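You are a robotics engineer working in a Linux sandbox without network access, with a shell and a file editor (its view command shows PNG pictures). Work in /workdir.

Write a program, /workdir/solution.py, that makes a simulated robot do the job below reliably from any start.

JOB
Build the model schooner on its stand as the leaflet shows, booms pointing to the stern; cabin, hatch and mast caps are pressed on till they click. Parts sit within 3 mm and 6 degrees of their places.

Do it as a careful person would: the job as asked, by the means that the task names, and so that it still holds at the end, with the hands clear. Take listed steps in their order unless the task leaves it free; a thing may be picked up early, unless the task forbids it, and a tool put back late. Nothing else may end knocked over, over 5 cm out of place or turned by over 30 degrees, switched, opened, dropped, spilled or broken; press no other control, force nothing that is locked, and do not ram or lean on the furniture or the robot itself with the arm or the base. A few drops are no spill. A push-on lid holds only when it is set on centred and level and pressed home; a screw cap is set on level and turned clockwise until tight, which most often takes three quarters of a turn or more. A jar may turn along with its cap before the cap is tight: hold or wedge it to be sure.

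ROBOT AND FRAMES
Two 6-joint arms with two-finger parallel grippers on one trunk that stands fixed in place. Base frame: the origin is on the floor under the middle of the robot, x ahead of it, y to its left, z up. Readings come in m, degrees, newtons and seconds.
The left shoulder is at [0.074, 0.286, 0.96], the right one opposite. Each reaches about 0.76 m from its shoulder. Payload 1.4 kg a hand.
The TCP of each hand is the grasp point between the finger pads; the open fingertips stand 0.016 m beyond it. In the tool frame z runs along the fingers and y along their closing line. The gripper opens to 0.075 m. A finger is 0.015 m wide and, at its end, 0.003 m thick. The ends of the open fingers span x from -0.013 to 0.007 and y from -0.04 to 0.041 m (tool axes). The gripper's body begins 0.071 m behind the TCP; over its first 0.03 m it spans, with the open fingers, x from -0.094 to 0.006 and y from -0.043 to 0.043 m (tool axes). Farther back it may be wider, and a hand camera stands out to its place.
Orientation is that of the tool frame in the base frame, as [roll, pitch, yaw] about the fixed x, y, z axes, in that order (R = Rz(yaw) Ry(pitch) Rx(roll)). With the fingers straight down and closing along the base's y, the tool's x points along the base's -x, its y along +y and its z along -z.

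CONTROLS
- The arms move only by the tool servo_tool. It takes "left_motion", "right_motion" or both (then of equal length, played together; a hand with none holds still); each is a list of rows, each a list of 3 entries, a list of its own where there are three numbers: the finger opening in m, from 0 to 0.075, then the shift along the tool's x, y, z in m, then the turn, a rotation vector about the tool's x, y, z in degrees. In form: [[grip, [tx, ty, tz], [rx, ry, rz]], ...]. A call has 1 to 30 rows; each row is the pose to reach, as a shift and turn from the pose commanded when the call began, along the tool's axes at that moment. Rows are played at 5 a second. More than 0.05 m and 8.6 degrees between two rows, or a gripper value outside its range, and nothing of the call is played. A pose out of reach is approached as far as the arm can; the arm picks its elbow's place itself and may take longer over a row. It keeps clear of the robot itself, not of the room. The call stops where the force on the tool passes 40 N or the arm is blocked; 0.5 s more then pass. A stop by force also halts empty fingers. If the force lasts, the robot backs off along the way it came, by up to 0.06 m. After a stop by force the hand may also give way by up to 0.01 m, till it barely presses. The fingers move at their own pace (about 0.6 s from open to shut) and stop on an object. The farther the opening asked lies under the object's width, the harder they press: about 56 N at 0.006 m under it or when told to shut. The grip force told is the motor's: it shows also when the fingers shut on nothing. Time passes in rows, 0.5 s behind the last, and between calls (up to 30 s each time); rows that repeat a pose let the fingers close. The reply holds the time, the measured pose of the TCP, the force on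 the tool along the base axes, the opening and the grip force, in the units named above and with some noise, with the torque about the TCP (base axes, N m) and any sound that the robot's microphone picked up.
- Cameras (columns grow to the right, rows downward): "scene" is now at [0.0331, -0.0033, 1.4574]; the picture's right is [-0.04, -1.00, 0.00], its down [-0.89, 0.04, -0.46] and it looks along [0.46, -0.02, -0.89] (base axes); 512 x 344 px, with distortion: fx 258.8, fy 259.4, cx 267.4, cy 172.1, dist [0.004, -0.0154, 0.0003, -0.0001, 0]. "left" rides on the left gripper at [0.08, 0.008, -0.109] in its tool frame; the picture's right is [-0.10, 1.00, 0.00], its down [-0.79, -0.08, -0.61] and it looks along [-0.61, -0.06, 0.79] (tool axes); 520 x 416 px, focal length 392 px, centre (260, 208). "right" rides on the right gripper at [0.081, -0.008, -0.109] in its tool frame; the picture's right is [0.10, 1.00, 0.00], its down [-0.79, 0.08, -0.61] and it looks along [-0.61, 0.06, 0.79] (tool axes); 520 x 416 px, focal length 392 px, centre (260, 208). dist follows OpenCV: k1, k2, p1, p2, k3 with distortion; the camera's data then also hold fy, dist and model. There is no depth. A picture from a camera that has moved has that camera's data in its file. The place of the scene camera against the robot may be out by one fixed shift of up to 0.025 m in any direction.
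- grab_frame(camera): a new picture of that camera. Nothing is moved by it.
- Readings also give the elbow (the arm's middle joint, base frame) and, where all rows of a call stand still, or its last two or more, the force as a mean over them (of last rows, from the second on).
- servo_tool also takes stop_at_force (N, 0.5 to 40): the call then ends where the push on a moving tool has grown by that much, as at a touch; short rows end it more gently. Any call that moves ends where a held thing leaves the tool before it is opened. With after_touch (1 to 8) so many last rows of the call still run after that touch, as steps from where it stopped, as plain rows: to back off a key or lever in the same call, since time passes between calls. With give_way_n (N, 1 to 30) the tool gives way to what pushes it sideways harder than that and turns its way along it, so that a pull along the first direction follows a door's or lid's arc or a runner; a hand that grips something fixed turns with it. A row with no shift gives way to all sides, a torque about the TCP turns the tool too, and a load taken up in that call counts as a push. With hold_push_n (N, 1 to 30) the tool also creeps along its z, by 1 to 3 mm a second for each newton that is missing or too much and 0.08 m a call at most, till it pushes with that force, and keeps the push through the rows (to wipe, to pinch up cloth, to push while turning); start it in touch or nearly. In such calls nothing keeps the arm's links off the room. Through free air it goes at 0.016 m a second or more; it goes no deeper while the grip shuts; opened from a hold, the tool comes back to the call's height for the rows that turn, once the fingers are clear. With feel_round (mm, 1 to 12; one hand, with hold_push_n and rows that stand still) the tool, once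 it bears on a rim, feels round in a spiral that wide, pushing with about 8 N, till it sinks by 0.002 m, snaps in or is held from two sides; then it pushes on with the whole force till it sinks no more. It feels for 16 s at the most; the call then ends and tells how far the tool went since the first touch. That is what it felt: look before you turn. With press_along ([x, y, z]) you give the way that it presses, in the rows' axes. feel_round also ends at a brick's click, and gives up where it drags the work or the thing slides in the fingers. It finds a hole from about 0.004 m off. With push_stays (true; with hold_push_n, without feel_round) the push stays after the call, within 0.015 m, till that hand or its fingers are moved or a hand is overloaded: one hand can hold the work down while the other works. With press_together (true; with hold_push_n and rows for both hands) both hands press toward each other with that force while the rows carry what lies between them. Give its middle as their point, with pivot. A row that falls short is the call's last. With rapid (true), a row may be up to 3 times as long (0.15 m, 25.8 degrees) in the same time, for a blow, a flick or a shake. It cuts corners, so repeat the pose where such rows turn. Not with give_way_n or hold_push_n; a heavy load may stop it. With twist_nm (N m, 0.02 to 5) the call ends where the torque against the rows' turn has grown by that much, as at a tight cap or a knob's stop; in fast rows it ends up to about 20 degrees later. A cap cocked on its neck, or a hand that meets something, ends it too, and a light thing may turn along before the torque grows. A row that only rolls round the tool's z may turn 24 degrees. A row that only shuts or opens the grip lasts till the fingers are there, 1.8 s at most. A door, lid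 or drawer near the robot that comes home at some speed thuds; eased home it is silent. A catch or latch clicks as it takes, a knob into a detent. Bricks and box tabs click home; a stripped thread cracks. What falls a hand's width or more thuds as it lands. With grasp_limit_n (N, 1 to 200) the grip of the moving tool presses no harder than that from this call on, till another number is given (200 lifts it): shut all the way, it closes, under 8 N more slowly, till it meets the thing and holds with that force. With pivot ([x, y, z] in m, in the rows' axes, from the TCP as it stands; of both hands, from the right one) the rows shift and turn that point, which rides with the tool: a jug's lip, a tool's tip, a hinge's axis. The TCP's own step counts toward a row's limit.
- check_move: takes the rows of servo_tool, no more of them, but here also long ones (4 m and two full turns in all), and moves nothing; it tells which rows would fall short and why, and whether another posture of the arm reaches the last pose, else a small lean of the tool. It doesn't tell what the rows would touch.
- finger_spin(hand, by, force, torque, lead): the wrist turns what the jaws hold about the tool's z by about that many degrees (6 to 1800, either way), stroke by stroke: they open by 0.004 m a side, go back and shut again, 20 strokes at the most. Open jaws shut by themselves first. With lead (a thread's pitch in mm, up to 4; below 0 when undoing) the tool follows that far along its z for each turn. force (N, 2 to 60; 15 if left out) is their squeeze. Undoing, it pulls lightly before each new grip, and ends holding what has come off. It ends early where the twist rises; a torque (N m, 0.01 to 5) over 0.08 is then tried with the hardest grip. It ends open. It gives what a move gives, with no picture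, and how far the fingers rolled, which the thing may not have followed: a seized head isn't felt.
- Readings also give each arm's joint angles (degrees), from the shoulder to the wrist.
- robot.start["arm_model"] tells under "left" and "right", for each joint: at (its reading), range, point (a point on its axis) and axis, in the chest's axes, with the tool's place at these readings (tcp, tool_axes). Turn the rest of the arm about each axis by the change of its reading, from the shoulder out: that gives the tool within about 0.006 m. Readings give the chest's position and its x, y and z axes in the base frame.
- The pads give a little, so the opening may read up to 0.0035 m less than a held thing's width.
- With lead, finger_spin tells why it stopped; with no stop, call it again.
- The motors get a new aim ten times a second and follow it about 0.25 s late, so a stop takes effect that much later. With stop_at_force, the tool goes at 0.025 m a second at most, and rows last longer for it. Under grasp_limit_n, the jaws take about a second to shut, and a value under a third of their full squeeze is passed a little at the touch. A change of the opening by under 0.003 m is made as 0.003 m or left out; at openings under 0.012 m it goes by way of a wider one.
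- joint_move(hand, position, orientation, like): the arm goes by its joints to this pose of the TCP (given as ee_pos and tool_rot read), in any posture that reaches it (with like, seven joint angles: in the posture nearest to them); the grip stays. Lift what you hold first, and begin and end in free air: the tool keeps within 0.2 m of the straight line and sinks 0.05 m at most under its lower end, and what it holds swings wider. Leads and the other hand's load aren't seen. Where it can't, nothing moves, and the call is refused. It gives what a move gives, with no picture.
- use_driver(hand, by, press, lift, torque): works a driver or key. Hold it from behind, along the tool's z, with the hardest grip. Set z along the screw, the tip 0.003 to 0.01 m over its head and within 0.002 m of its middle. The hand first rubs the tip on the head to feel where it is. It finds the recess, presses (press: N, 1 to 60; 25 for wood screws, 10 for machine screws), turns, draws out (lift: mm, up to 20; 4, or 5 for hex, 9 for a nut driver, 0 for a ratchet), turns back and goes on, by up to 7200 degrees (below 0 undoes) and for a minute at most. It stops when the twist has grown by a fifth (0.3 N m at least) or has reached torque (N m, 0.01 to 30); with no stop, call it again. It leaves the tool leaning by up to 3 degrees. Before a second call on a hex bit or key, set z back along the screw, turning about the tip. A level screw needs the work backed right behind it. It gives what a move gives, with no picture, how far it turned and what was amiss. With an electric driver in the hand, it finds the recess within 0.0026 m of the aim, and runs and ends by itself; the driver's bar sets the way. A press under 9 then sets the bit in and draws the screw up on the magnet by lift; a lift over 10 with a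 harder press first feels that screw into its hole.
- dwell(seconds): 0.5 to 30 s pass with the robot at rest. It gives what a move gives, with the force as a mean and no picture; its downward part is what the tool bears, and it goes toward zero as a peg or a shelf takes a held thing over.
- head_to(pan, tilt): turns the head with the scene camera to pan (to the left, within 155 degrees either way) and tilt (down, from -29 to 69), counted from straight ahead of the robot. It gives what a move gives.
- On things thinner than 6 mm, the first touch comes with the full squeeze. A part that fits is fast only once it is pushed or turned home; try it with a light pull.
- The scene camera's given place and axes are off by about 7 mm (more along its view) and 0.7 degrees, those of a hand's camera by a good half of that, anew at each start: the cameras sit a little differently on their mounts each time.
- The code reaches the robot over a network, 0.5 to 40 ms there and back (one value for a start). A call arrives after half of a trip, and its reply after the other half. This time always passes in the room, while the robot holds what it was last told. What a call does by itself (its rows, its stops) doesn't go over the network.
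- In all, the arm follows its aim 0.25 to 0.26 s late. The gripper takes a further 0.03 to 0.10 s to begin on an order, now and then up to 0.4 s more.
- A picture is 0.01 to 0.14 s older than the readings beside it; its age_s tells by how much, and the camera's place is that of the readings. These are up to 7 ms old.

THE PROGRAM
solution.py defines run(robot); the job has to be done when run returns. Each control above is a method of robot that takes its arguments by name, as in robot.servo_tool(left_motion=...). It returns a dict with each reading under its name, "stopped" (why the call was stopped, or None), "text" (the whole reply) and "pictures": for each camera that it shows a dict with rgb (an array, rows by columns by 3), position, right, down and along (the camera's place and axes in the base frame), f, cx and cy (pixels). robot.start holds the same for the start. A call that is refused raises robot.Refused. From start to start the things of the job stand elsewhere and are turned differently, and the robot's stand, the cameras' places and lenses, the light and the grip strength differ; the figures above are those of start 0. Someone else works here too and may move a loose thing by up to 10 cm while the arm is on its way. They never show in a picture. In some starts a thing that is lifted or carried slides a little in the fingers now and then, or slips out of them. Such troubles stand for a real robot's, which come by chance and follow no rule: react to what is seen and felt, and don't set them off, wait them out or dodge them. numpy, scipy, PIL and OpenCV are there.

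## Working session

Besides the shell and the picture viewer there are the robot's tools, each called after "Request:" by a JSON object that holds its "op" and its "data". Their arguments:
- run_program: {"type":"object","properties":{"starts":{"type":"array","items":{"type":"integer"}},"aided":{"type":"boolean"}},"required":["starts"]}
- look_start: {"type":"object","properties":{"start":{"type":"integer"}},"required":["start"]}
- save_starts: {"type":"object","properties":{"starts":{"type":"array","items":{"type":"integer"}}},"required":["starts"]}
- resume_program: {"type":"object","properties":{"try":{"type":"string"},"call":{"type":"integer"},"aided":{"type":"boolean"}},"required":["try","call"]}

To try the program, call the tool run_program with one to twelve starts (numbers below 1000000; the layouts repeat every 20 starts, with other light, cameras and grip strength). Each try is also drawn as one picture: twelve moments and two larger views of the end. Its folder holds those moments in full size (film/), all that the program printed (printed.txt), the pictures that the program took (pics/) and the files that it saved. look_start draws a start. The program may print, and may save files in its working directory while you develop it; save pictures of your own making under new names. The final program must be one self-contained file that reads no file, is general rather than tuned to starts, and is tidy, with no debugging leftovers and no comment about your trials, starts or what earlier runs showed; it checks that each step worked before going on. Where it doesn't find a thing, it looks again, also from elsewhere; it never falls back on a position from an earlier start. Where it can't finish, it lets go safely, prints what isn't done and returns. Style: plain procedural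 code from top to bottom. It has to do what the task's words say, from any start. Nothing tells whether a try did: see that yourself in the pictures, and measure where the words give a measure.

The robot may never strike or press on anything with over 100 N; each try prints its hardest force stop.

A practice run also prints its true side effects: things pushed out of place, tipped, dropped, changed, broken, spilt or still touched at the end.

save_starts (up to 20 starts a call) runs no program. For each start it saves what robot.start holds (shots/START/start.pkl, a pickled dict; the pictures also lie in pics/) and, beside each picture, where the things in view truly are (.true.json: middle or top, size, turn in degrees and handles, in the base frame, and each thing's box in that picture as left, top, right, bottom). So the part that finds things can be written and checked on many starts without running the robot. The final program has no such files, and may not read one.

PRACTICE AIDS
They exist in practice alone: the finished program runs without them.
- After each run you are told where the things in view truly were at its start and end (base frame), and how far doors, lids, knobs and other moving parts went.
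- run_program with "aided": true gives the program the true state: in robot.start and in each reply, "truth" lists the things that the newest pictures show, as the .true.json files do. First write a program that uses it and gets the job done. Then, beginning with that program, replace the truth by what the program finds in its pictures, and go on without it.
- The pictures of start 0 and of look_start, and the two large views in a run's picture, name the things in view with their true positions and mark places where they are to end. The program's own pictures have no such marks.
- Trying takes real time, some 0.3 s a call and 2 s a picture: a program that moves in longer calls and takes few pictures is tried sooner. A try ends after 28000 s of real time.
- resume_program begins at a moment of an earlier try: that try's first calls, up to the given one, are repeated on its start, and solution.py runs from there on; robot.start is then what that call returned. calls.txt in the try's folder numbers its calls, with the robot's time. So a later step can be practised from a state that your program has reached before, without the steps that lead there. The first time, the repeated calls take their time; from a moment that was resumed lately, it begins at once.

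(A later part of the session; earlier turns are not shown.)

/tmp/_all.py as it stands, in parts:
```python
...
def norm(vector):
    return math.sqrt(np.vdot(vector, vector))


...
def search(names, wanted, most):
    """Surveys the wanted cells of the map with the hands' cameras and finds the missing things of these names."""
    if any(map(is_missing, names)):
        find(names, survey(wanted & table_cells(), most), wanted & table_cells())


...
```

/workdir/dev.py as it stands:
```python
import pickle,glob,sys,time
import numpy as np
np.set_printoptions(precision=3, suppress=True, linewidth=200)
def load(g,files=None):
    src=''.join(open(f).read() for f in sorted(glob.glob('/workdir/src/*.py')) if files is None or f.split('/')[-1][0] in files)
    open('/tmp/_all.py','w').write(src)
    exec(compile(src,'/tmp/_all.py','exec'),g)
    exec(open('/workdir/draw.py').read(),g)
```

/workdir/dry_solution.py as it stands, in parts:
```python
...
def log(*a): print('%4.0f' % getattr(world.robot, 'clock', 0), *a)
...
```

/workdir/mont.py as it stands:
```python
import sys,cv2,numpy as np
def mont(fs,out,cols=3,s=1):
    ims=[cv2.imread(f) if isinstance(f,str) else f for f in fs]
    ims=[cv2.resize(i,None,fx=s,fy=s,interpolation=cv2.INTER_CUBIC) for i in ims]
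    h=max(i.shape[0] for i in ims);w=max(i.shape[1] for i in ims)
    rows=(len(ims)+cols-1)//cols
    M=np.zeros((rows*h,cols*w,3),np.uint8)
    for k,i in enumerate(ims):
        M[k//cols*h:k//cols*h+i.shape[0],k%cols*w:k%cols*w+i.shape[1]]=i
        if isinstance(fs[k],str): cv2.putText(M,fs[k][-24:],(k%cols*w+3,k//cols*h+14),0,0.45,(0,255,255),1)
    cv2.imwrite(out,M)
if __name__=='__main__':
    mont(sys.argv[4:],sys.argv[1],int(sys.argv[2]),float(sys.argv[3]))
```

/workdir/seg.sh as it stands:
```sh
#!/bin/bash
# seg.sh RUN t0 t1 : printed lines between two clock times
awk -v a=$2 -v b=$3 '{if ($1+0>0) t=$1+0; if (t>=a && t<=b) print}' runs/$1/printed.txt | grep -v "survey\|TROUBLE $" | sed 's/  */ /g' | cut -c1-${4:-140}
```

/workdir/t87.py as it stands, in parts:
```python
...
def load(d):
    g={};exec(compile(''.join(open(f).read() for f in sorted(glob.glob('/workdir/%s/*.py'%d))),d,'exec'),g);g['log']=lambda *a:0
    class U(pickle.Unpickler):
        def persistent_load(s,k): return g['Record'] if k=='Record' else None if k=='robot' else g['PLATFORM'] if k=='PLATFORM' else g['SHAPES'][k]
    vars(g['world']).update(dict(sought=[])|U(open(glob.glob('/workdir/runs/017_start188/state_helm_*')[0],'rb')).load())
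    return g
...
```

```bash
cd /workdir && grep -h -B1 -A1 "hard way" runs/019_*/printed.txt runs/020_*/printed.txt | cut -c1-90 | paste -sd' ' | sed 's/ -- /\n/g' | cut -c1-220; cat > t103.py <<'E'
import glob,re
for f in sorted(glob.glob('runs/01[6-9]_*/printed.txt')+glob.glob('runs/020_*/printed.txt')):
    s=l_=0
    for l in open(f):
        m=re.search(r'#\d+ check \S+\s+(?:p )?(?:pl )?(BAD )?([\d.]+)/(-?[\d.]+)/(\d+)',l)
        if m:
            if not m[1]: s+=1
            elif float(m[3])<0.3 and int(m[4])>20: l_+=1
        if re.search(r'\d   seat ',l):
            if l_ or s<2: print(f[5:17],s,l_,l.strip()[:100])
            s=l_=0
E
python t103.py; grep -n "SKIPPED" -B12 -A6 devlog.py
```

```text
 106   #19 survey n6  106   hard way 0.005 0  109   #20 survey n5
 940   #151 lifted deck 0.70/1.01/123 s0 n1 err [ 4  2 -1]  940   hard way 0.005 38  944   slipped deck None 0.5 0.99 [-0.5 -0.  -0.1  0.  -1.9 -0.1]
1636   #268 over bowspr 0.70/0.91/31 s2 deck 0.79/0.74/10 s2 n5 err [ 9  4 -1] 1638   hard way 0.005 0 1644   #269 left bowspr 0.46/0.66/50 s1 deck 0.43/0.72/49 s1 n12 err [ 9  5 -1] 1644   seen [0.7 0.7 9.3] 1644   hard
1814 mast right legs 1  value 3.2 width 7.5 tilt 38 to [425.1  -2.2 837.9] 1814   hard way 0.005 42 1826   #309 hover mast 0.57/0.88/51 s29 n5 bad tray err [9 4 0]
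3555   #665 over bowspr 0.59/0.92/55 s0 deck 0.74/1.02/62 s1 n9 err [ 6  2 -1] 3557   hard way 0.005 20 3564   slipped stand None 0.79 0.89 [-0.7 -0.6  0.  -0.  -0.  -0.5]
 487   #81 over red pl 0.57/0.89/72 s0 stand 0.78/0.97/19 s0 n13 bad cask err [ 2 -1  1]  490   hard way 0.005 34  496   #82 right red pl 0.60/0.85/100 s3 stand 0.64/0.90/133 s10 n6 err [ 3 -2  0]
1838 TROUBLE  1838   hard way 0.005 0 1848   #333 confirm jib 0.68/0.97/236 s1 n2 err [6 4 0]
2053 cap right legs 1  value 5.0 width 14.6 tilt 32 to [476.4  41.2 958.5] 2053   hard way 0.005 26 2066   #377 hover cap 0.78/1.03/44 s0 n5
1756 mast right legs 1  value 3.2 width 7.5 tilt 35 to [520.2  21.7 837.9] 1763   hard way 0.005 1 1768   #314 hover mast 0.83/1.02/62 s1 n5 err [5 1 0]
1798 TROUBLE  1798   hard way 0.005 22 1808   #315 confirm mast 0.92/1.26/134 s0 n18 err [-6 -7  0]
1922 mast left legs 1  value 5.5 width 7.5 tilt 4 to [437.  -35.9 838.1] 1922   hard way 0.005 84 1941   #323 hover mast 0.41/0.78/117 s2 n1 err [4 9 1]
1668   seen [ 1.3 -3.5  5.1] 1668   hard way 0.005 23 1679   slipped large gaff None 0.87 0.93 [-0.7  0.3  0.5  0.1  0.3  0.2]
 455 red plank left legs 1  value 5.6 width 42.9 tilt 7 to [487.8  21.9 779.8]  455   hard way 0.005 18  465   #75 hover red pl 0.69/1.03/103 s1 n2
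1692 cask right legs 1  value 3.8 width 13.7 tilt 19 to [501.5 -97.1 837.8] 1692   hard way 0.005 18 1705   #288 hover cask 0.48/0.75/47 s4 n6
1884 mast right legs 1  value 3.2 width 7.5 tilt 35 to [484.7 -75.2 837.8] 1892   hard way 0.005 7 1897   slipped mast None 1.0 1.07 [-0.   0.  -0.9  0.  -0.1 -1.9]
1437 cask right legs 1  value 3.5 width 13.7 tilt 19 to [451.8 -60.3 837.9] 1437   hard way 0.005 21 1452   #251 hover cask 0.75/0.96/46 s2 n3
2297   #406 lifted helm 0.49/0.64/42 s1 n2 2297   hard way 0.005 77 Trouble: the left arm didn't get where it was sent
 803   #130 over blue p 0.62/0.90/103 s1 stand unseen n9  806   hard way 0.005 7  812   #131 right blue p 0.71/0.89/91 s3 stand 0.79/0.86/44 s2 n7  812   seen [-1.8 -0.9  7.  -1.8 -0.6  7.5]  812   hard way 0.005 43  822
1644   seen [1.3 0.3 8.3] 1644   hard way 0.005 113 1654   short row [-93.4 -20.8   7.7  67.   31.2 -94.1]
1661 mast right legs 1  value 3.1 width 7.5 tilt 19 to [416.7 -16.  837.9] 1662   hard way 0.005 39 1665   short row [-97.1 -16.4   2.6  72.4  37.8 -91.8]
2935 helm left legs 1  value 4.7 width 33.3 tilt 31 to [285.7 186.  747.9] 2935   hard way 0.005 108 2946   #482 over helm 0.43/0.69/60 s6 n1
1447   #267 lifted mast 0.51/0.85/53 s14 n6 1447   hard way 0.005 4 1459   #268 over mast 0.54/0.87/53 s7 deck 0.84/1.11/122 s1 n11
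016_start160 1 1 2197   seat large gaff [ -0.7  -0.    4.4   2.4  -5.4 -23.6] true [12.1 -2.5  1.7] yaw 0 tilt 4
016_start162 0 2 1360   seat helm [0. 0. 0. 0. 0. 0.]
016_start162 0 2 1482   seat helm [0. 0. 0. 0. 0. 0.]
016_start162 0 2 1605   seat helm [0. 0. 0. 0. 0. 0.]
016_start162 0 2 1740   seat helm [0. 0. 0. 0. 0. 0.]
016_start162 0 2 1870   seat helm [0. 0. 0. 0. 0. 0.]
016_start162 0 2 1990   seat helm [0. 0. 0. 0. 0. 0.]
016_start162 0 2 2129   seat helm [0. 0. 0. 0. 0. 0.]
016_start162 0 2 2252   seat helm [0. 0. 0. 0. 0. 0.]
016_start162 0 2 2403   seat helm [0. 0. 0. 0. 0. 0.]
016_start162 0 2 2523   seat helm [0. 0. 0. 0. 0. 0.]
016_start165 1 0 2230   seat helm [-0.2  0.9  0.6 -0.3 -0.1 -0.7] true [11.  -4.1  0.8] yaw -1 tilt 0
016_start165 1 1 2610   seat cap [ 0.2 -0.3  0.5  0.3  0.3 -0.1]
016_start171 0 0 2140   seat small gaff [ 0.   0.   0.   0.   0.  -0.3] true [13.9  4.7  0.6] yaw -3 tilt 5
016_start171 0 0 2315   seat small gaff [0. 0. 0. 0. 0. 0.] true [13.7  5.   0.5] yaw -2 tilt 6
016_start171 0 0 2581   seat small gaff [0. 0. 0. 0. 0. 0.] true [-5.3  9.6 -0.6] yaw 35 tilt 6
016_start171 0 0 2818   seat small gaff [0. 0. 0. 0. 0. 0.] true [-5.3  9.3 -0.7] yaw 35 tilt 6
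016_start175 0 2 1256   seat helm [0. 0. 0. 0. 0. 0.] true [-141.3 -150.2  -96.2] yaw 128 tilt 90
017_start181 0 2 2168   seat cask [0. 0. 0. 0. 0. 0.] true [25.9  4.9  0.1] yaw -95 tilt 0
017_start183 0 2 760   seat keel [0. 0. 0. 0. 0. 0.] true [134.4 336.4  -9.5] yaw 135 tilt 118
017_start186 0 2 1881   seat cabin [0. 0. 0. 0. 0. 0.]
018_start215 0 2 2059   seat bowsprit [ 0.8  1.1  1.1  1.1 -1.  -2.9] true [ 51.8 -36.6 -93.6] yaw -128 tilt 90
018_start215 0 2 2941   seat jib [ 0.1  0.1  0.4 -0.7 -0.3 -0.8] true [ -42.3   30.3 -140. ] yaw -27 tilt 84
019_start226 0 2 1291   seat cabin [0. 0. 0. 0. 0. 0.] true [ -91.4 -229.5  -97.7] yaw -28 tilt 0
019_start238 2 1 2105   seat cap [ 0.2  0.   0.2  0.1  0.3 -0. ]
020_start241 0 3 1931   seat small gaff [ 0.   0.   0.  -0.   0.  -0.6]
020_start252 1 3 1275   seat helm [ 0.2  0.1  0.2 -0.3  0.3 -0.3]
020_start252 0 2 2097   seat helm [-0.2 -0.1 -2.4  0.   0.   0.9]
020_start254 0 1 2126   seat helm [-0.2  0.5  0.5 -0.4 -0.5 -0.3]
020_start254 0 2 2140   seat cask [ 0.3  0.2 -0.1  0.3 -0.2  0. ]
020_start254 0 2 2147   seat cask [ 0.4  0.2 -0.9  0.5 -0.3  0. ]
020_start255 1 2 1297   seat bowsprit [-0.1  0.2  0.2 -3.3 -1.6 29.9]
020_start259 0 2 1902   seat helm [-0.2  0.5  0.3 -0.   0.3  2.4]
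62-def save_state(name):
63-    try: _Pickler(open(name, 'wb')).dump(vars(world))
64-    except Exception as e: print('no state', e)
65-_persist = persist
66-def persist(step, *a):
67-    global TRIES
68-    easy = a and a[0] not in PLANKS and 'mast' not in a[0]
69-    TRIES = 10 if easy else 14
70-    if a and SAVE: save_state('state_%s_%d.pkl' % (a[0].replace(' ', '_'), len(world.robot.log) - 1))
71-    try: return _persist(step, *a)
72-    except Trouble:
73-        if not easy: raise
74:        log('SKIPPED', *a)
75-_run = run
76-def run(robot):
77-    np.set_printoptions(precision=1, suppress=True, linewidth=200)
78-    lg = _Log(robot)
79-    try: _run(lg)
80-    except KeyboardInterrupt: print('LIMIT')
```

```bash
cd /workdir && grep -n "bad.*helm\|FITTED\|Trouble\|inspect" runs/020_start259/printed.txt | sed -n 18,70p | cut -c1-150; ./seg.sh 020_start241 1895 1990 150
```

```text
358: 977 FITTED hatch
430:1134 FITTED helm
465:1209 FITTED bowsprit
504:1292 FITTED port cask
528:1345 FITTED starboard cask
567:1422 FITTED main mast
590:1492   #275 check mast 0.79/1.09/128 s1 deck 0.65/0.89/70 s4 n18 bad helm blue p yellow
592:1492   #276 check mast 0.79/1.06/41 s7 deck 0.84/1.12/116 s2 n11 bad helm
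594:1492 FITTED foremast
632:1579   #292 check large  0.58/0.88/157 s6 mast 0.80/0.78/27 s0 n6 bad helm
634:1579 FITTED large gaff
650:1619   #300 right small  0.64/0.89/84 s6 mast 0.78/1.04/22 s1 n5 bad helm
654:1622   #302 right small  0.67/0.92/84 s1 mast 0.81/0.95/19 s0 n5 bad helm
665:1643   #304 check small  0.53/0.85/139 s9 mast 0.64/0.91/33 s2 n8 bad helm
667:1643 FITTED small gaff
704:1712 FITTED jib
713:1746   #322 over cap 0.43/0.67/34 s2 mast 0.59/0.61/29 s1 n5 bad helm
722:1768   #326 right cap 0.47/0.71/36 s5 mast 0.50/0.81/27 s2 n6 bad helm
726:1771   #328 right cap 0.51/0.73/32 s4 mast BAD 0.17/0.50/11 s0 n7 bad helm mast
737:1790   #330 check cap 0.59/0.84/43 s2 mast unseen n5 bad helm
739:1790 FITTED main cap
748:1819   #334 over cap 0.63/0.86/36 s1 mast 0.49/0.79/27 s1 n11 bad helm
757:1842   #338 right cap 0.71/0.93/38 s0 mast 0.53/0.83/27 s2 n11 bad helm
762:1848   #340 right cap 0.61/0.85/38 s0 mast 0.51/0.78/25 s1 n11 bad helm
766:1852   #342 right cap 0.65/0.88/38 s0 mast unseen n10 bad helm
777:1872   #344 check cap 0.74/1.00/44 s3 mast unseen n11 bad helm
779:1872 FITTED fore cap
780:1876   #345 ship deck 0.78/1.00/123 s0 n18 bad helm
781:1885   #346 ship deck 0.79/1.05/130 s1 n20 bad helm
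787:1918   #350 check small  0.59/0.90/165 s5 mast 0.78/1.07/43 s1 n15 bad helm
809:2035   inspect helm [583.3 127.7 748.9] #371 #372 helm 0.45/0.68/19 helm 0.40/0.65/14
880:2200 FITTED helm
896:2268 FITTED large gaff
1897 run in 0.1 5.1
1897 slipped large gaff None 0.45 0.97 [-0.1 0. -0. -2.3 1.4 3.8]
1897 #339 left small BAD 0.20/0.44/124 s5 mast BAD 0.50/0.82/95 s53 n5 bad jib mast
1897 #340 right small BAD 0.25/0.44/86 s4 mast 0.71/1.01/30 s1 n4 bad mast
1897 seen [0.6 0.3 4.9]
1900 run in 0.8 5.7
1903 run in 0.7 6.0
1903 slipped mast None 0.5 0.95 [-0.1 -0.3 -0. 2. 0.1 0. ]
1903 slipped small gaff None 0.46 0.64 [ -0.3 -3.1 15.6 3.4 -12.2 1.5]
1903 #341 left small 0.36/0.64/142 s27 mast 0.62/0.95/95 s26 n5 bad jib
1903 #342 right small BAD 0.12/0.34/117 s1 mast 0.63/0.93/29 s20 n4
1903 seen [-12.4 16.7 -5.6]
1906 run in 0.5 6.3
1906 slipped mast None 0.85 0.97 [ 0.1 -0.1 0. 0.8 1.2 0.1]
1906 #343 left small 0.24/0.51/137 s11 mast 0.70/1.03/96 s5 n6 bad jib tray
1906 #344 right small BAD 0.11/0.38/116 s14 mast 0.79/1.06/27 s14 n7
1906 seen [ 2.5 -1.3 7.3]
1910 peck 0 0 [-0.6 0.6 -7.8]
1910 #345 left small 0.31/0.57/126 s7 mast 0.86/1.18/87 s3 n6 bad jib
1910 #346 right small BAD 0.12/0.39/119 s11 mast 0.86/1.11/20 s15 n7
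1910 seen [ 0.3 0.5 -8.2]
1915 down 0 [ 0.3 -4.5 59.9]
1917 down 0 [ 0.4 -4.6 31. ]
1919 down 0 [ 1. -3.5 2.4]
1920 down 0 [ 0.9 -3.1 -5.5]
1926 heard thud
1926 slipped mast None 0.77 0.95 [ 0. 0.1 0. -0. 0.1 -0.1]
1926 slipped large gaff None 0.75 0.88 [ 0.1 -0. 0. 0.1 -0.7 0.4]
1926 #347 check small BAD 0.35/0.55/74 s44 mast 0.62/0.95/51 s2 n5 bad jib
1926 #348 check small BAD 0.08/0.11/159 s5 mast 0.77/1.12/100 s2 n13 bad yellow
1929 slipped mast None 0.86 1.02 [-0.1 0.1 -0.1 -0.6 -1.9 -0. ]
1929 #349 check small BAD 0.12/0.15/158 s8 mast 0.80/1.13/61 s3 n13 bad white 
1931 #350 check small BAD 0.11/0.15/178 s1 mast 0.76/1.07/38 s1 n11 bad white 
1931 seat small gaff [ 0. 0. 0. -0. 0. -0.6]
Trouble: the small gaff doesn't sit as it should
1944 #351 confirm jib 0.72/0.96/234 s2 n2
1948 #352 confirm small BAD 0.09/0.13/173 s3 n13
1952 #353 confirm small BAD 0.14/0.39/159 s8 n11
```

```bash
cd /workdir && export OMP_NUM_THREADS=1 OPENBLAS_NUM_THREADS=1; sed -n 567,594p runs/020_start259/printed.txt | cut -c1-150; cat > t104.py <<'E'
import pickle,sys
import numpy as np
d,t0,t1,h=sys.argv[1],float(sys.argv[2]),float(sys.argv[3]),sys.argv[4]
L=pickle.load(open('runs/%s/log.pkl'%d,'rb'))
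for i,e in enumerate(L):
    r=e['reply']
    if t0<r.get('clock',0)<t1 and h+'_ee_pos' in r: print(i,r['clock'],(np.array(r[h+'_ee_pos'])*1000).round(1),r[h+'_tool_rot'],'F',r[h+'_force'],'T',r[h+'_wrist_torque'],r[h+'_width'],r[h+'_grasp_force'],r.get('heard'))
E
python t104.py 020_start259 1476 1494 right; python t104.py 020_start254 1705 1724 right; python shv.py 1 3 020_start259 272 273 274 275 276 271
```

```text
1422 FITTED main mast
1422 mast right legs 1  value 3.2 width 7.5 tilt 21 to [410.4 -24.3 837.8]
1436   #265 hover mast 0.58/0.85/32 s6 n7
1439   #266 hover mast 0.66/0.92/37 s3 n7
1443   grip miss [-0.4  0.7 -0.6]
1444   width 6.6 of 7.5 moved [-0.5 -0.1 -0.5]
1447   #267 lifted mast 0.51/0.85/53 s14 n6
1447   hard way 0.005 4
1459   #268 over mast 0.54/0.87/53 s7 deck 0.84/1.11/122 s1 n11
1469   #269 left mast 0.76/1.01/73 s2 deck 0.62/0.79/66 s1 n15
1469   seen [-0.4  0.1  7.1]
1474   #270 left mast 0.78/1.08/127 s1 deck 0.64/0.89/73 s2 n18 bad yellow
1474   seen [-0.7  0.3  7. ]
1478   run in 0.6 4.9
1478   #271 left mast 0.77/1.06/124 s1 deck 0.62/0.87/73 s2 n18 bad yellow
1478   #272 right mast 0.46/0.80/55 s5 deck 0.79/1.08/117 s1 n11
1478   seen [-0.4  0.1  4.5]
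1483   peck 0 0 [ 1.  -0.1 -7.5]
1483   #273 left mast 0.76/1.05/111 s1 deck 0.63/0.89/71 s2 n18 bad yellow
1483   #274 right mast 0.52/0.86/51 s12 deck 0.77/1.03/107 s2 n10
1483   seen [ 0.4  0.1 -7.9]
1487   down 0 [ 0.7 -1.4  0.1]
1489   heard thud
1492   #275 check mast 0.79/1.09/128 s1 deck 0.65/0.89/70 s4 n18 bad helm blue p yellow
1492   slipped stand None 0.87 0.97 [-0.3 -0.7  0.  -0.  -0.  -0.7]
1492   #276 check mast 0.79/1.06/41 s7 deck 0.84/1.12/116 s2 n11 bad helm
1492   seat mast [ 0.   0.1 -0.  -0.1  0.3 -0. ]
1492 FITTED foremast
739 1477.8 [408.7 -14.3 933. ] [-175.5, -20.9, -34.5] F [-0.7, 0.4, 1.3] T [0.01, 0.03, -0.03] 0.0066 59.2 None
742 1482.6 [407.4 -12.9 921. ] [-175.1, -21.3, -34.6] F [0.1, -0.7, 0.8] T [-0.03, 0.03, 0.0] 0.0066 59.7 None
745 1486.9 [407.2 -12.5 907.3] [-175.9, -21.7, -34.1] F [-0.2, 1.7, 3.6] T [0.02, 0.16, 0.04] 0.0066 59.1 None
746 1487.8 [407.1 -12.4 907.6] [-176.0, -22.0, -34.1] F [0.1, -0.2, 1.5] T [0.02, 0.08, 0.01] 0.0066 58.7 None
747 1489.0 [407.5 -12.9 907.5] [-176.0, -21.9, -34.1] F [-0.6, -1.4, 0.5] T [0.0, 0.03, 0.01] 0.0317 0.1 thud
748 1491.5 [393.1  -3.4 949.3] [-176.4, -21.8, -33.8] F [0.2, -0.8, -1.4] T [0.01, 0.01, 0.03] 0.0317 0.1 None
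845 1707.3 [415.4  -8.2 922.4] [-179.4, -18.9, -37.4] F [-0.7, 0.4, 0.6] T [0.02, 0.03, -0.02] 0.0066 50.5 None
848 1712.2 [413.5  -5.9 905.9] [-179.6, -19.1, -37.7] F [-0.6, -0.1, 0.6] T [0.0, 0.04, 0.03] 0.0066 50.2 None
851 1716.3 [413.6  -6.  894.9] [-179.6, -19.5, -38.1] F [-0.8, -0.5, 3.0] T [0.0, 0.05, -0.01] 0.0066 49.2 None
852 1717.4 [414.6  -7.6 894.7] [-179.5, -19.5, -38.4] F [1.2, 2.0, 5.2] T [0.0, 0.06, 0.01] 0.0066 50.1 None
853 1718.5 [413.7  -7.1 893.7] [-179.6, -19.2, -38.4] F [0.4, 0.6, 6.9] T [-0.02, 0.01, 0.07] 0.0066 50.3 None
854 1719.4 [414.2  -7.8 894.8] [-179.6, -19.5, -38.5] F [-1.8, -3.6, 0.9] T [-0.01, -0.04, 0.0] 0.0066 49.9 None
855 1720.6 [414.   -7.7 894.8] [-179.5, -19.5, -38.6] F [-1.9, -2.7, 1.6] T [-0.02, -0.05, -0.01] 0.0316 0.1 None
856 1722.9 [400.1   2.8 938.8] [-179.8, -19.3, -38.2] F [0.5, -0.7, -0.6] T [-0.03, -0.01, 0.04] 0.0316 0.0 None
```

View /workdir/v/a.png

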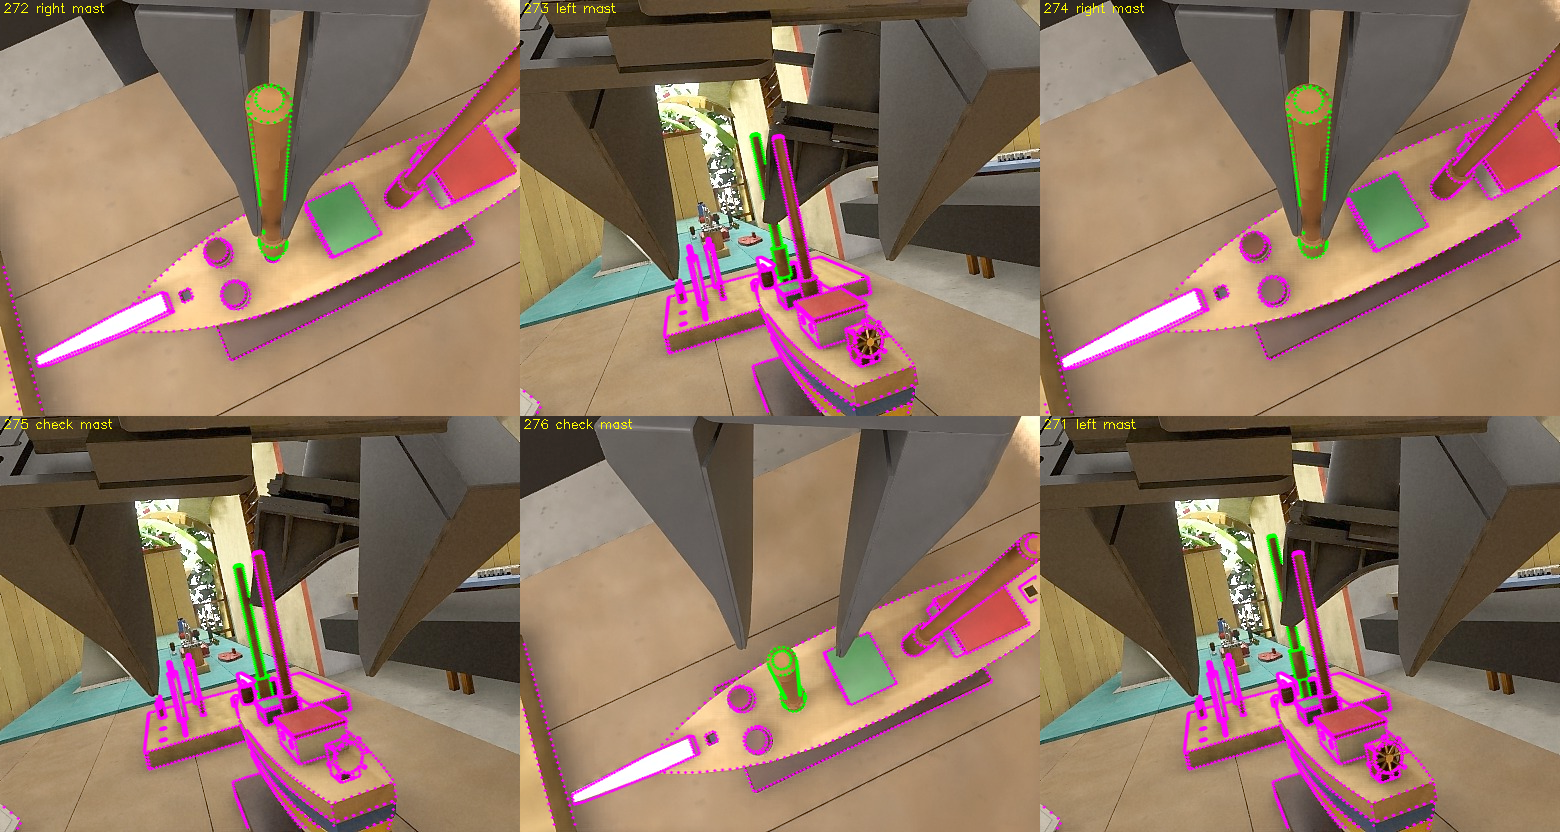

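```bash
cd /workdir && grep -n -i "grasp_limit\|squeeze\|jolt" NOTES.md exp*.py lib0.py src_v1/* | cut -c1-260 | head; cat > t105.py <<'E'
import pickle,sys,glob
import numpy as np
for f in sorted(glob.glob('runs/01[5-9]_*/log.pkl')+glob.glob('runs/020_*/log.pkl')):
    if 'heard thud' not in open(f.replace('log.pkl','printed.txt')).read(): continue
    L=pickle.load(open(f,'rb'));p=None
    for i,e in enumerate(L):
        r=e['reply']
        if 'left_width' not in r: continue
        if 'thud' in str(r.get('heard')): print(f[5:17],i,r['clock'],[(p[h+'_width'],r[h+'_width'],round(r[h+'_ee_pos'][2]*1000)) for h in('left','right')],(r['stopped'] or '')[:60])
        p=r
E
python t105.py; python - <<'E'
import pickle
L=pickle.load(open('runs/019_start220/log.pkl','rb'))
print(L[500].keys(), [k for k in L[500]['reply']]); 
for e in L[480:520]:
    if 'truth' in e['reply']: print(e['reply']['truth'][:2]); break
E
```

```text
017_start183 181 542.4 [(0.005, 0.0747, 884), (0.075, 0.075, 1228)] 
017_start190 840 1912.8 [(0.0749, 0.0749, 1252), (0.0119, 0.0, 1023)] stopped in row 15 (right hand): the held thing left the tool
020_start241 969 1925.9 [(0.0749, 0.0749, 962), (0.0378, 0.0378, 969)] 
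020_start259 747 1489.0 [(0.075, 0.075, 920), (0.0066, 0.0317, 908)] 
dict_keys(['call', 'kw', 'reply', 'pic', 'command']) ['stopped', 'text', 'clock', 'left_ee_pos', 'left_tool_rot', 'left_force', 'left_wrist_torque', 'left_width', 'left_grasp_force', 'left_joint angles', 'left_elbow', 'right_ee_pos', 'right_tool_rot', 'right_force', 'right_wrist_torque', 'right_width', 'right_grasp_force', 'right_joint angles', 'right_elbow', "right joints allow a turn about the tool's z of", 'chest position', 'chest axes', 'head pan, tilt', 'truth']
[{'name': 'model stand', 'centre': [0.431, -0.029, 0.794], 'size': [0.2, 0.085, 0.108], 'yaw': -92.0, 'tilt': 0, 'foot_top_z': [0.74, 0.848]}, {'name': 'black keel', 'centre': [0.432, -0.024, 0.774], 'size': [0.178, 0.026, 0.012], 'yaw': -92.0, 'tilt': 0, 'foot_top_z': [0.768, 0.78]}]
```

```bash
cd /workdir && cat > t106.py <<'E'
import pickle,sys,glob,re
import numpy as np
for f in sorted(glob.glob('runs/01[7-9]_*/log.pkl')):
    P=open(f.replace('log.pkl','printed.txt')).read()
    F=[(int(m[1]),m[2]) for m in re.finditer(r'(\d+) FITTED (.*)',P)]
    t0=min([t for t,n in F if n=='helm'],default=1e9)
    L=pickle.load(open(f,'rb'));p=None;last={}
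    for i,e in enumerate(L):
        r=e['reply']
        if 'left_width' not in r or 'truth' not in r: continue
        if r['clock']>t0 and p:
            ch=[]
            for a in r['truth']:
                if a['name'] in('model helm','model cask','model bowsprit') and 0.83<a['centre'][2]<0.85:
                    if min(np.linalg.norm(np.subtract(r[h+'_ee_pos'],a['centre'])) for h in('left','right'))<0.045: continue
                    if min(np.linalg.norm(np.subtract(p[h+'_ee_pos'],a['centre'])) for h in('left','right'))<0.045: continue
                    for b in p['truth']:
                        if b['name']==a['name'] and np.linalg.norm(np.subtract(a['centre'],b['centre']))<0.006:
                            d=(a['yaw']-b['yaw']+180)%360-180
                            if abs(d)>=2: ch.append((a['name'][6:],d))
            if ch:
                nxt=next((n for t,n in F if t>=r['clock']),'end')
                h=[k for k in e['kw'] if 'motion' in k];h=h[0][:-7] if h else 'left'
                print(f[5:17],i,r['clock'],nxt,h,p[h+'_width'],r[h+'_width'],round((r[h+'_ee_pos'][2]-p[h+'_ee_pos'][2])*1000),'Fz',r[h+'_force'][2],ch)
        p=r
E
python t106.py
```

```text
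017_start181 1018 2326.8 starboard cask right 0.0121 0.0121 14 Fz -1.5 [('helm', -2.0)]
017_start181 1025 2342.3 starboard cask right 0.0121 0.0121 13 Fz -1.7 [('helm', -2.0), ('bowsprit', -4.0)]
017_start186 1156 2728.2 large gaff left 0.0381 0.0122 -3 Fz 1.9 [('helm', 2.0)]
017_start186 1195 2805.7 small gaff right 0.0119 0.0119 -29 Fz 2.0 [('bowsprit', 2.0)]
017_start188 885 2087.6 starboard cask right 0.0121 0.0121 -9 Fz 4.5 [('helm', -2.0)]
017_start188 1010 2334.2 large gaff left 0.0126 0.0126 -27 Fz 0.5 [('helm', -2.0)]
017_start190 825 1880.4 small gaff right 0.0161 0.0161 78 Fz -1.7 [('cask', 8.0), ('cask', 11.0)]
018_start204 796 1624.0 port cask right 0.0122 0.0374 -2 Fz 2.9 [('helm', -4.0)]
018_start204 907 1820.2 foremast right 0.0067 0.0067 0 Fz 0.6 [('helm', 2.0)]
018_start211 716 1459.9 starboard cask left 0.0123 0.0123 0 Fz 6.8 [('helm', -2.0)]
018_start211 898 1781.7 small gaff right 0.0123 0.0123 -29 Fz 1.0 [('helm', -2.0)]
018_start215 1201 2304.2 bowsprit right 0.0087 0.0087 0 Fz 1.2 [('cask', -2.0)]
018_start215 1205 2311.4 bowsprit right 0.0087 0.0087 -1 Fz 1.0 [('cask', -2.0)]
018_start215 1221 2341.7 bowsprit right 0.0087 0.0087 -4 Fz 1.5 [('helm', -2.0), ('cask', -2.0), ('cask', -2.0)]
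018_start215 1243 2389.4 bowsprit right 0.0087 0.0087 -3 Fz 0.8 [('cask', -2.0)]
018_start215 1251 2403.5 bowsprit right 0.0087 0.0087 -3 Fz 0.2 [('helm', -2.0)]
018_start215 1274 2446.0 bowsprit right 0.0087 0.0087 -8 Fz 1.0 [('helm', -2.0)]
018_start215 1290 2482.3 bowsprit right 0.0087 0.0087 -1 Fz 0.6 [('helm', -2.0), ('cask', -2.0)]
018_start215 1293 2487.0 bowsprit right 0.0087 0.0087 1 Fz 0.9 [('helm', -2.0), ('cask', -2.0), ('cask', -2.0)]
018_start215 1296 2491.7 bowsprit right 0.0087 0.0087 -1 Fz 0.7 [('helm', -2.0), ('cask', -2.0)]
018_start215 1311 2518.2 bowsprit right 0.0087 0.0087 -7 Fz 1.7 [('cask', -2.0), ('cask', -2.0)]
018_start215 1332 2563.5 bowsprit right 0.0087 0.0087 -5 Fz 1.5 [('helm', -2.0), ('cask', -2.0), ('cask', -2.0)]
018_start215 1336 2570.2 bowsprit right 0.0087 0.0087 1 Fz 0.6 [('helm', -2.0), ('cask', -2.0), ('cask', -2.0)]
018_start215 1340 2576.5 bowsprit right 0.0087 0.0087 1 Fz 0.9 [('helm', -2.0)]
018_start215 1357 2606.1 bowsprit right 0.0087 0.0087 -7 Fz 0.7 [('helm', -4.0)]
018_start215 1382 2658.8 bowsprit right 0.0087 0.0087 -1 Fz 1.1 [('cask', -2.0)]
018_start215 1386 2665.4 bowsprit right 0.0087 0.0087 -1 Fz 0.9 [('helm', -2.0), ('cask', -2.0), ('cask', -2.0)]
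018_start215 1389 2669.6 bowsprit right 0.0087 0.0087 -1 Fz 1.6 [('helm', -2.0), ('cask', -2.0)]
018_start215 1398 2684.5 bowsprit right 0.0087 0.0087 -7 Fz 1.2 [('helm', -2.0), ('cask', -2.0)]
018_start215 1412 2710.9 bowsprit right 0.0087 0.0087 -7 Fz 1.2 [('helm', -3.0)]
018_start215 1427 2746.3 bowsprit right 0.0087 0.0087 2 Fz 0.8 [('helm', -2.0), ('cask', -2.0)]
018_start215 1434 2758.0 bowsprit right 0.0087 0.0087 0 Fz 0.6 [('cask', -2.0)]
018_start219 618 1209.7 port cask right 0.0122 0.0373 -1 Fz 2.2 [('bowsprit', 3.0)]
019_start220 1005 2051.1 foremast right 0.0067 0.0067 -7 Fz 3.9 [('helm', 2.0)]
019_start221 2038 3797.6 starboard cask left 0.0121 0.0121 -2 Fz 2.1 [('helm', -2.0)]
019_start225 655 1340.7 port cask right 0.0126 0.0374 0 Fz -0.4 [('bowsprit', -2.0)]
019_start225 918 1812.0 small gaff right 0.0126 0.0126 1 Fz 0.0 [('helm', 2.0)]
019_start226 881 1754.4 starboard cask right 0.0122 0.022 0 Fz 2.9 [('bowsprit', -2.0)]
019_start226 1025 2010.6 small gaff right 0.0116 0.0118 -29 Fz 0.0 [('bowsprit', 2.0)]
019_start226 1026 2012.8 small gaff right 0.0118 0.0118 -29 Fz 0.3 [('bowsprit', 2.0)]
019_start229 962 1992.6 foremast left 0.0067 0.0067 -19 Fz 1.2 [('cask', -2.0)]
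019_start230 927 1869.8 jib right 0.0098 0.0098 -9 Fz 2.8 [('helm', 2.0)]
019_start230 928 1871.6 jib right 0.0098 0.0098 -9 Fz 3.1 [('helm', -2.0), ('cask', -2.0)]
019_start233 999 2048.8 foremast right 0.007 0.007 -5 Fz 5.4 [('helm', 2.0)]
019_start238 926 1934.2 small gaff right 0.0124 0.0124 -29 Fz 1.4 [('helm', -3.0)]
```

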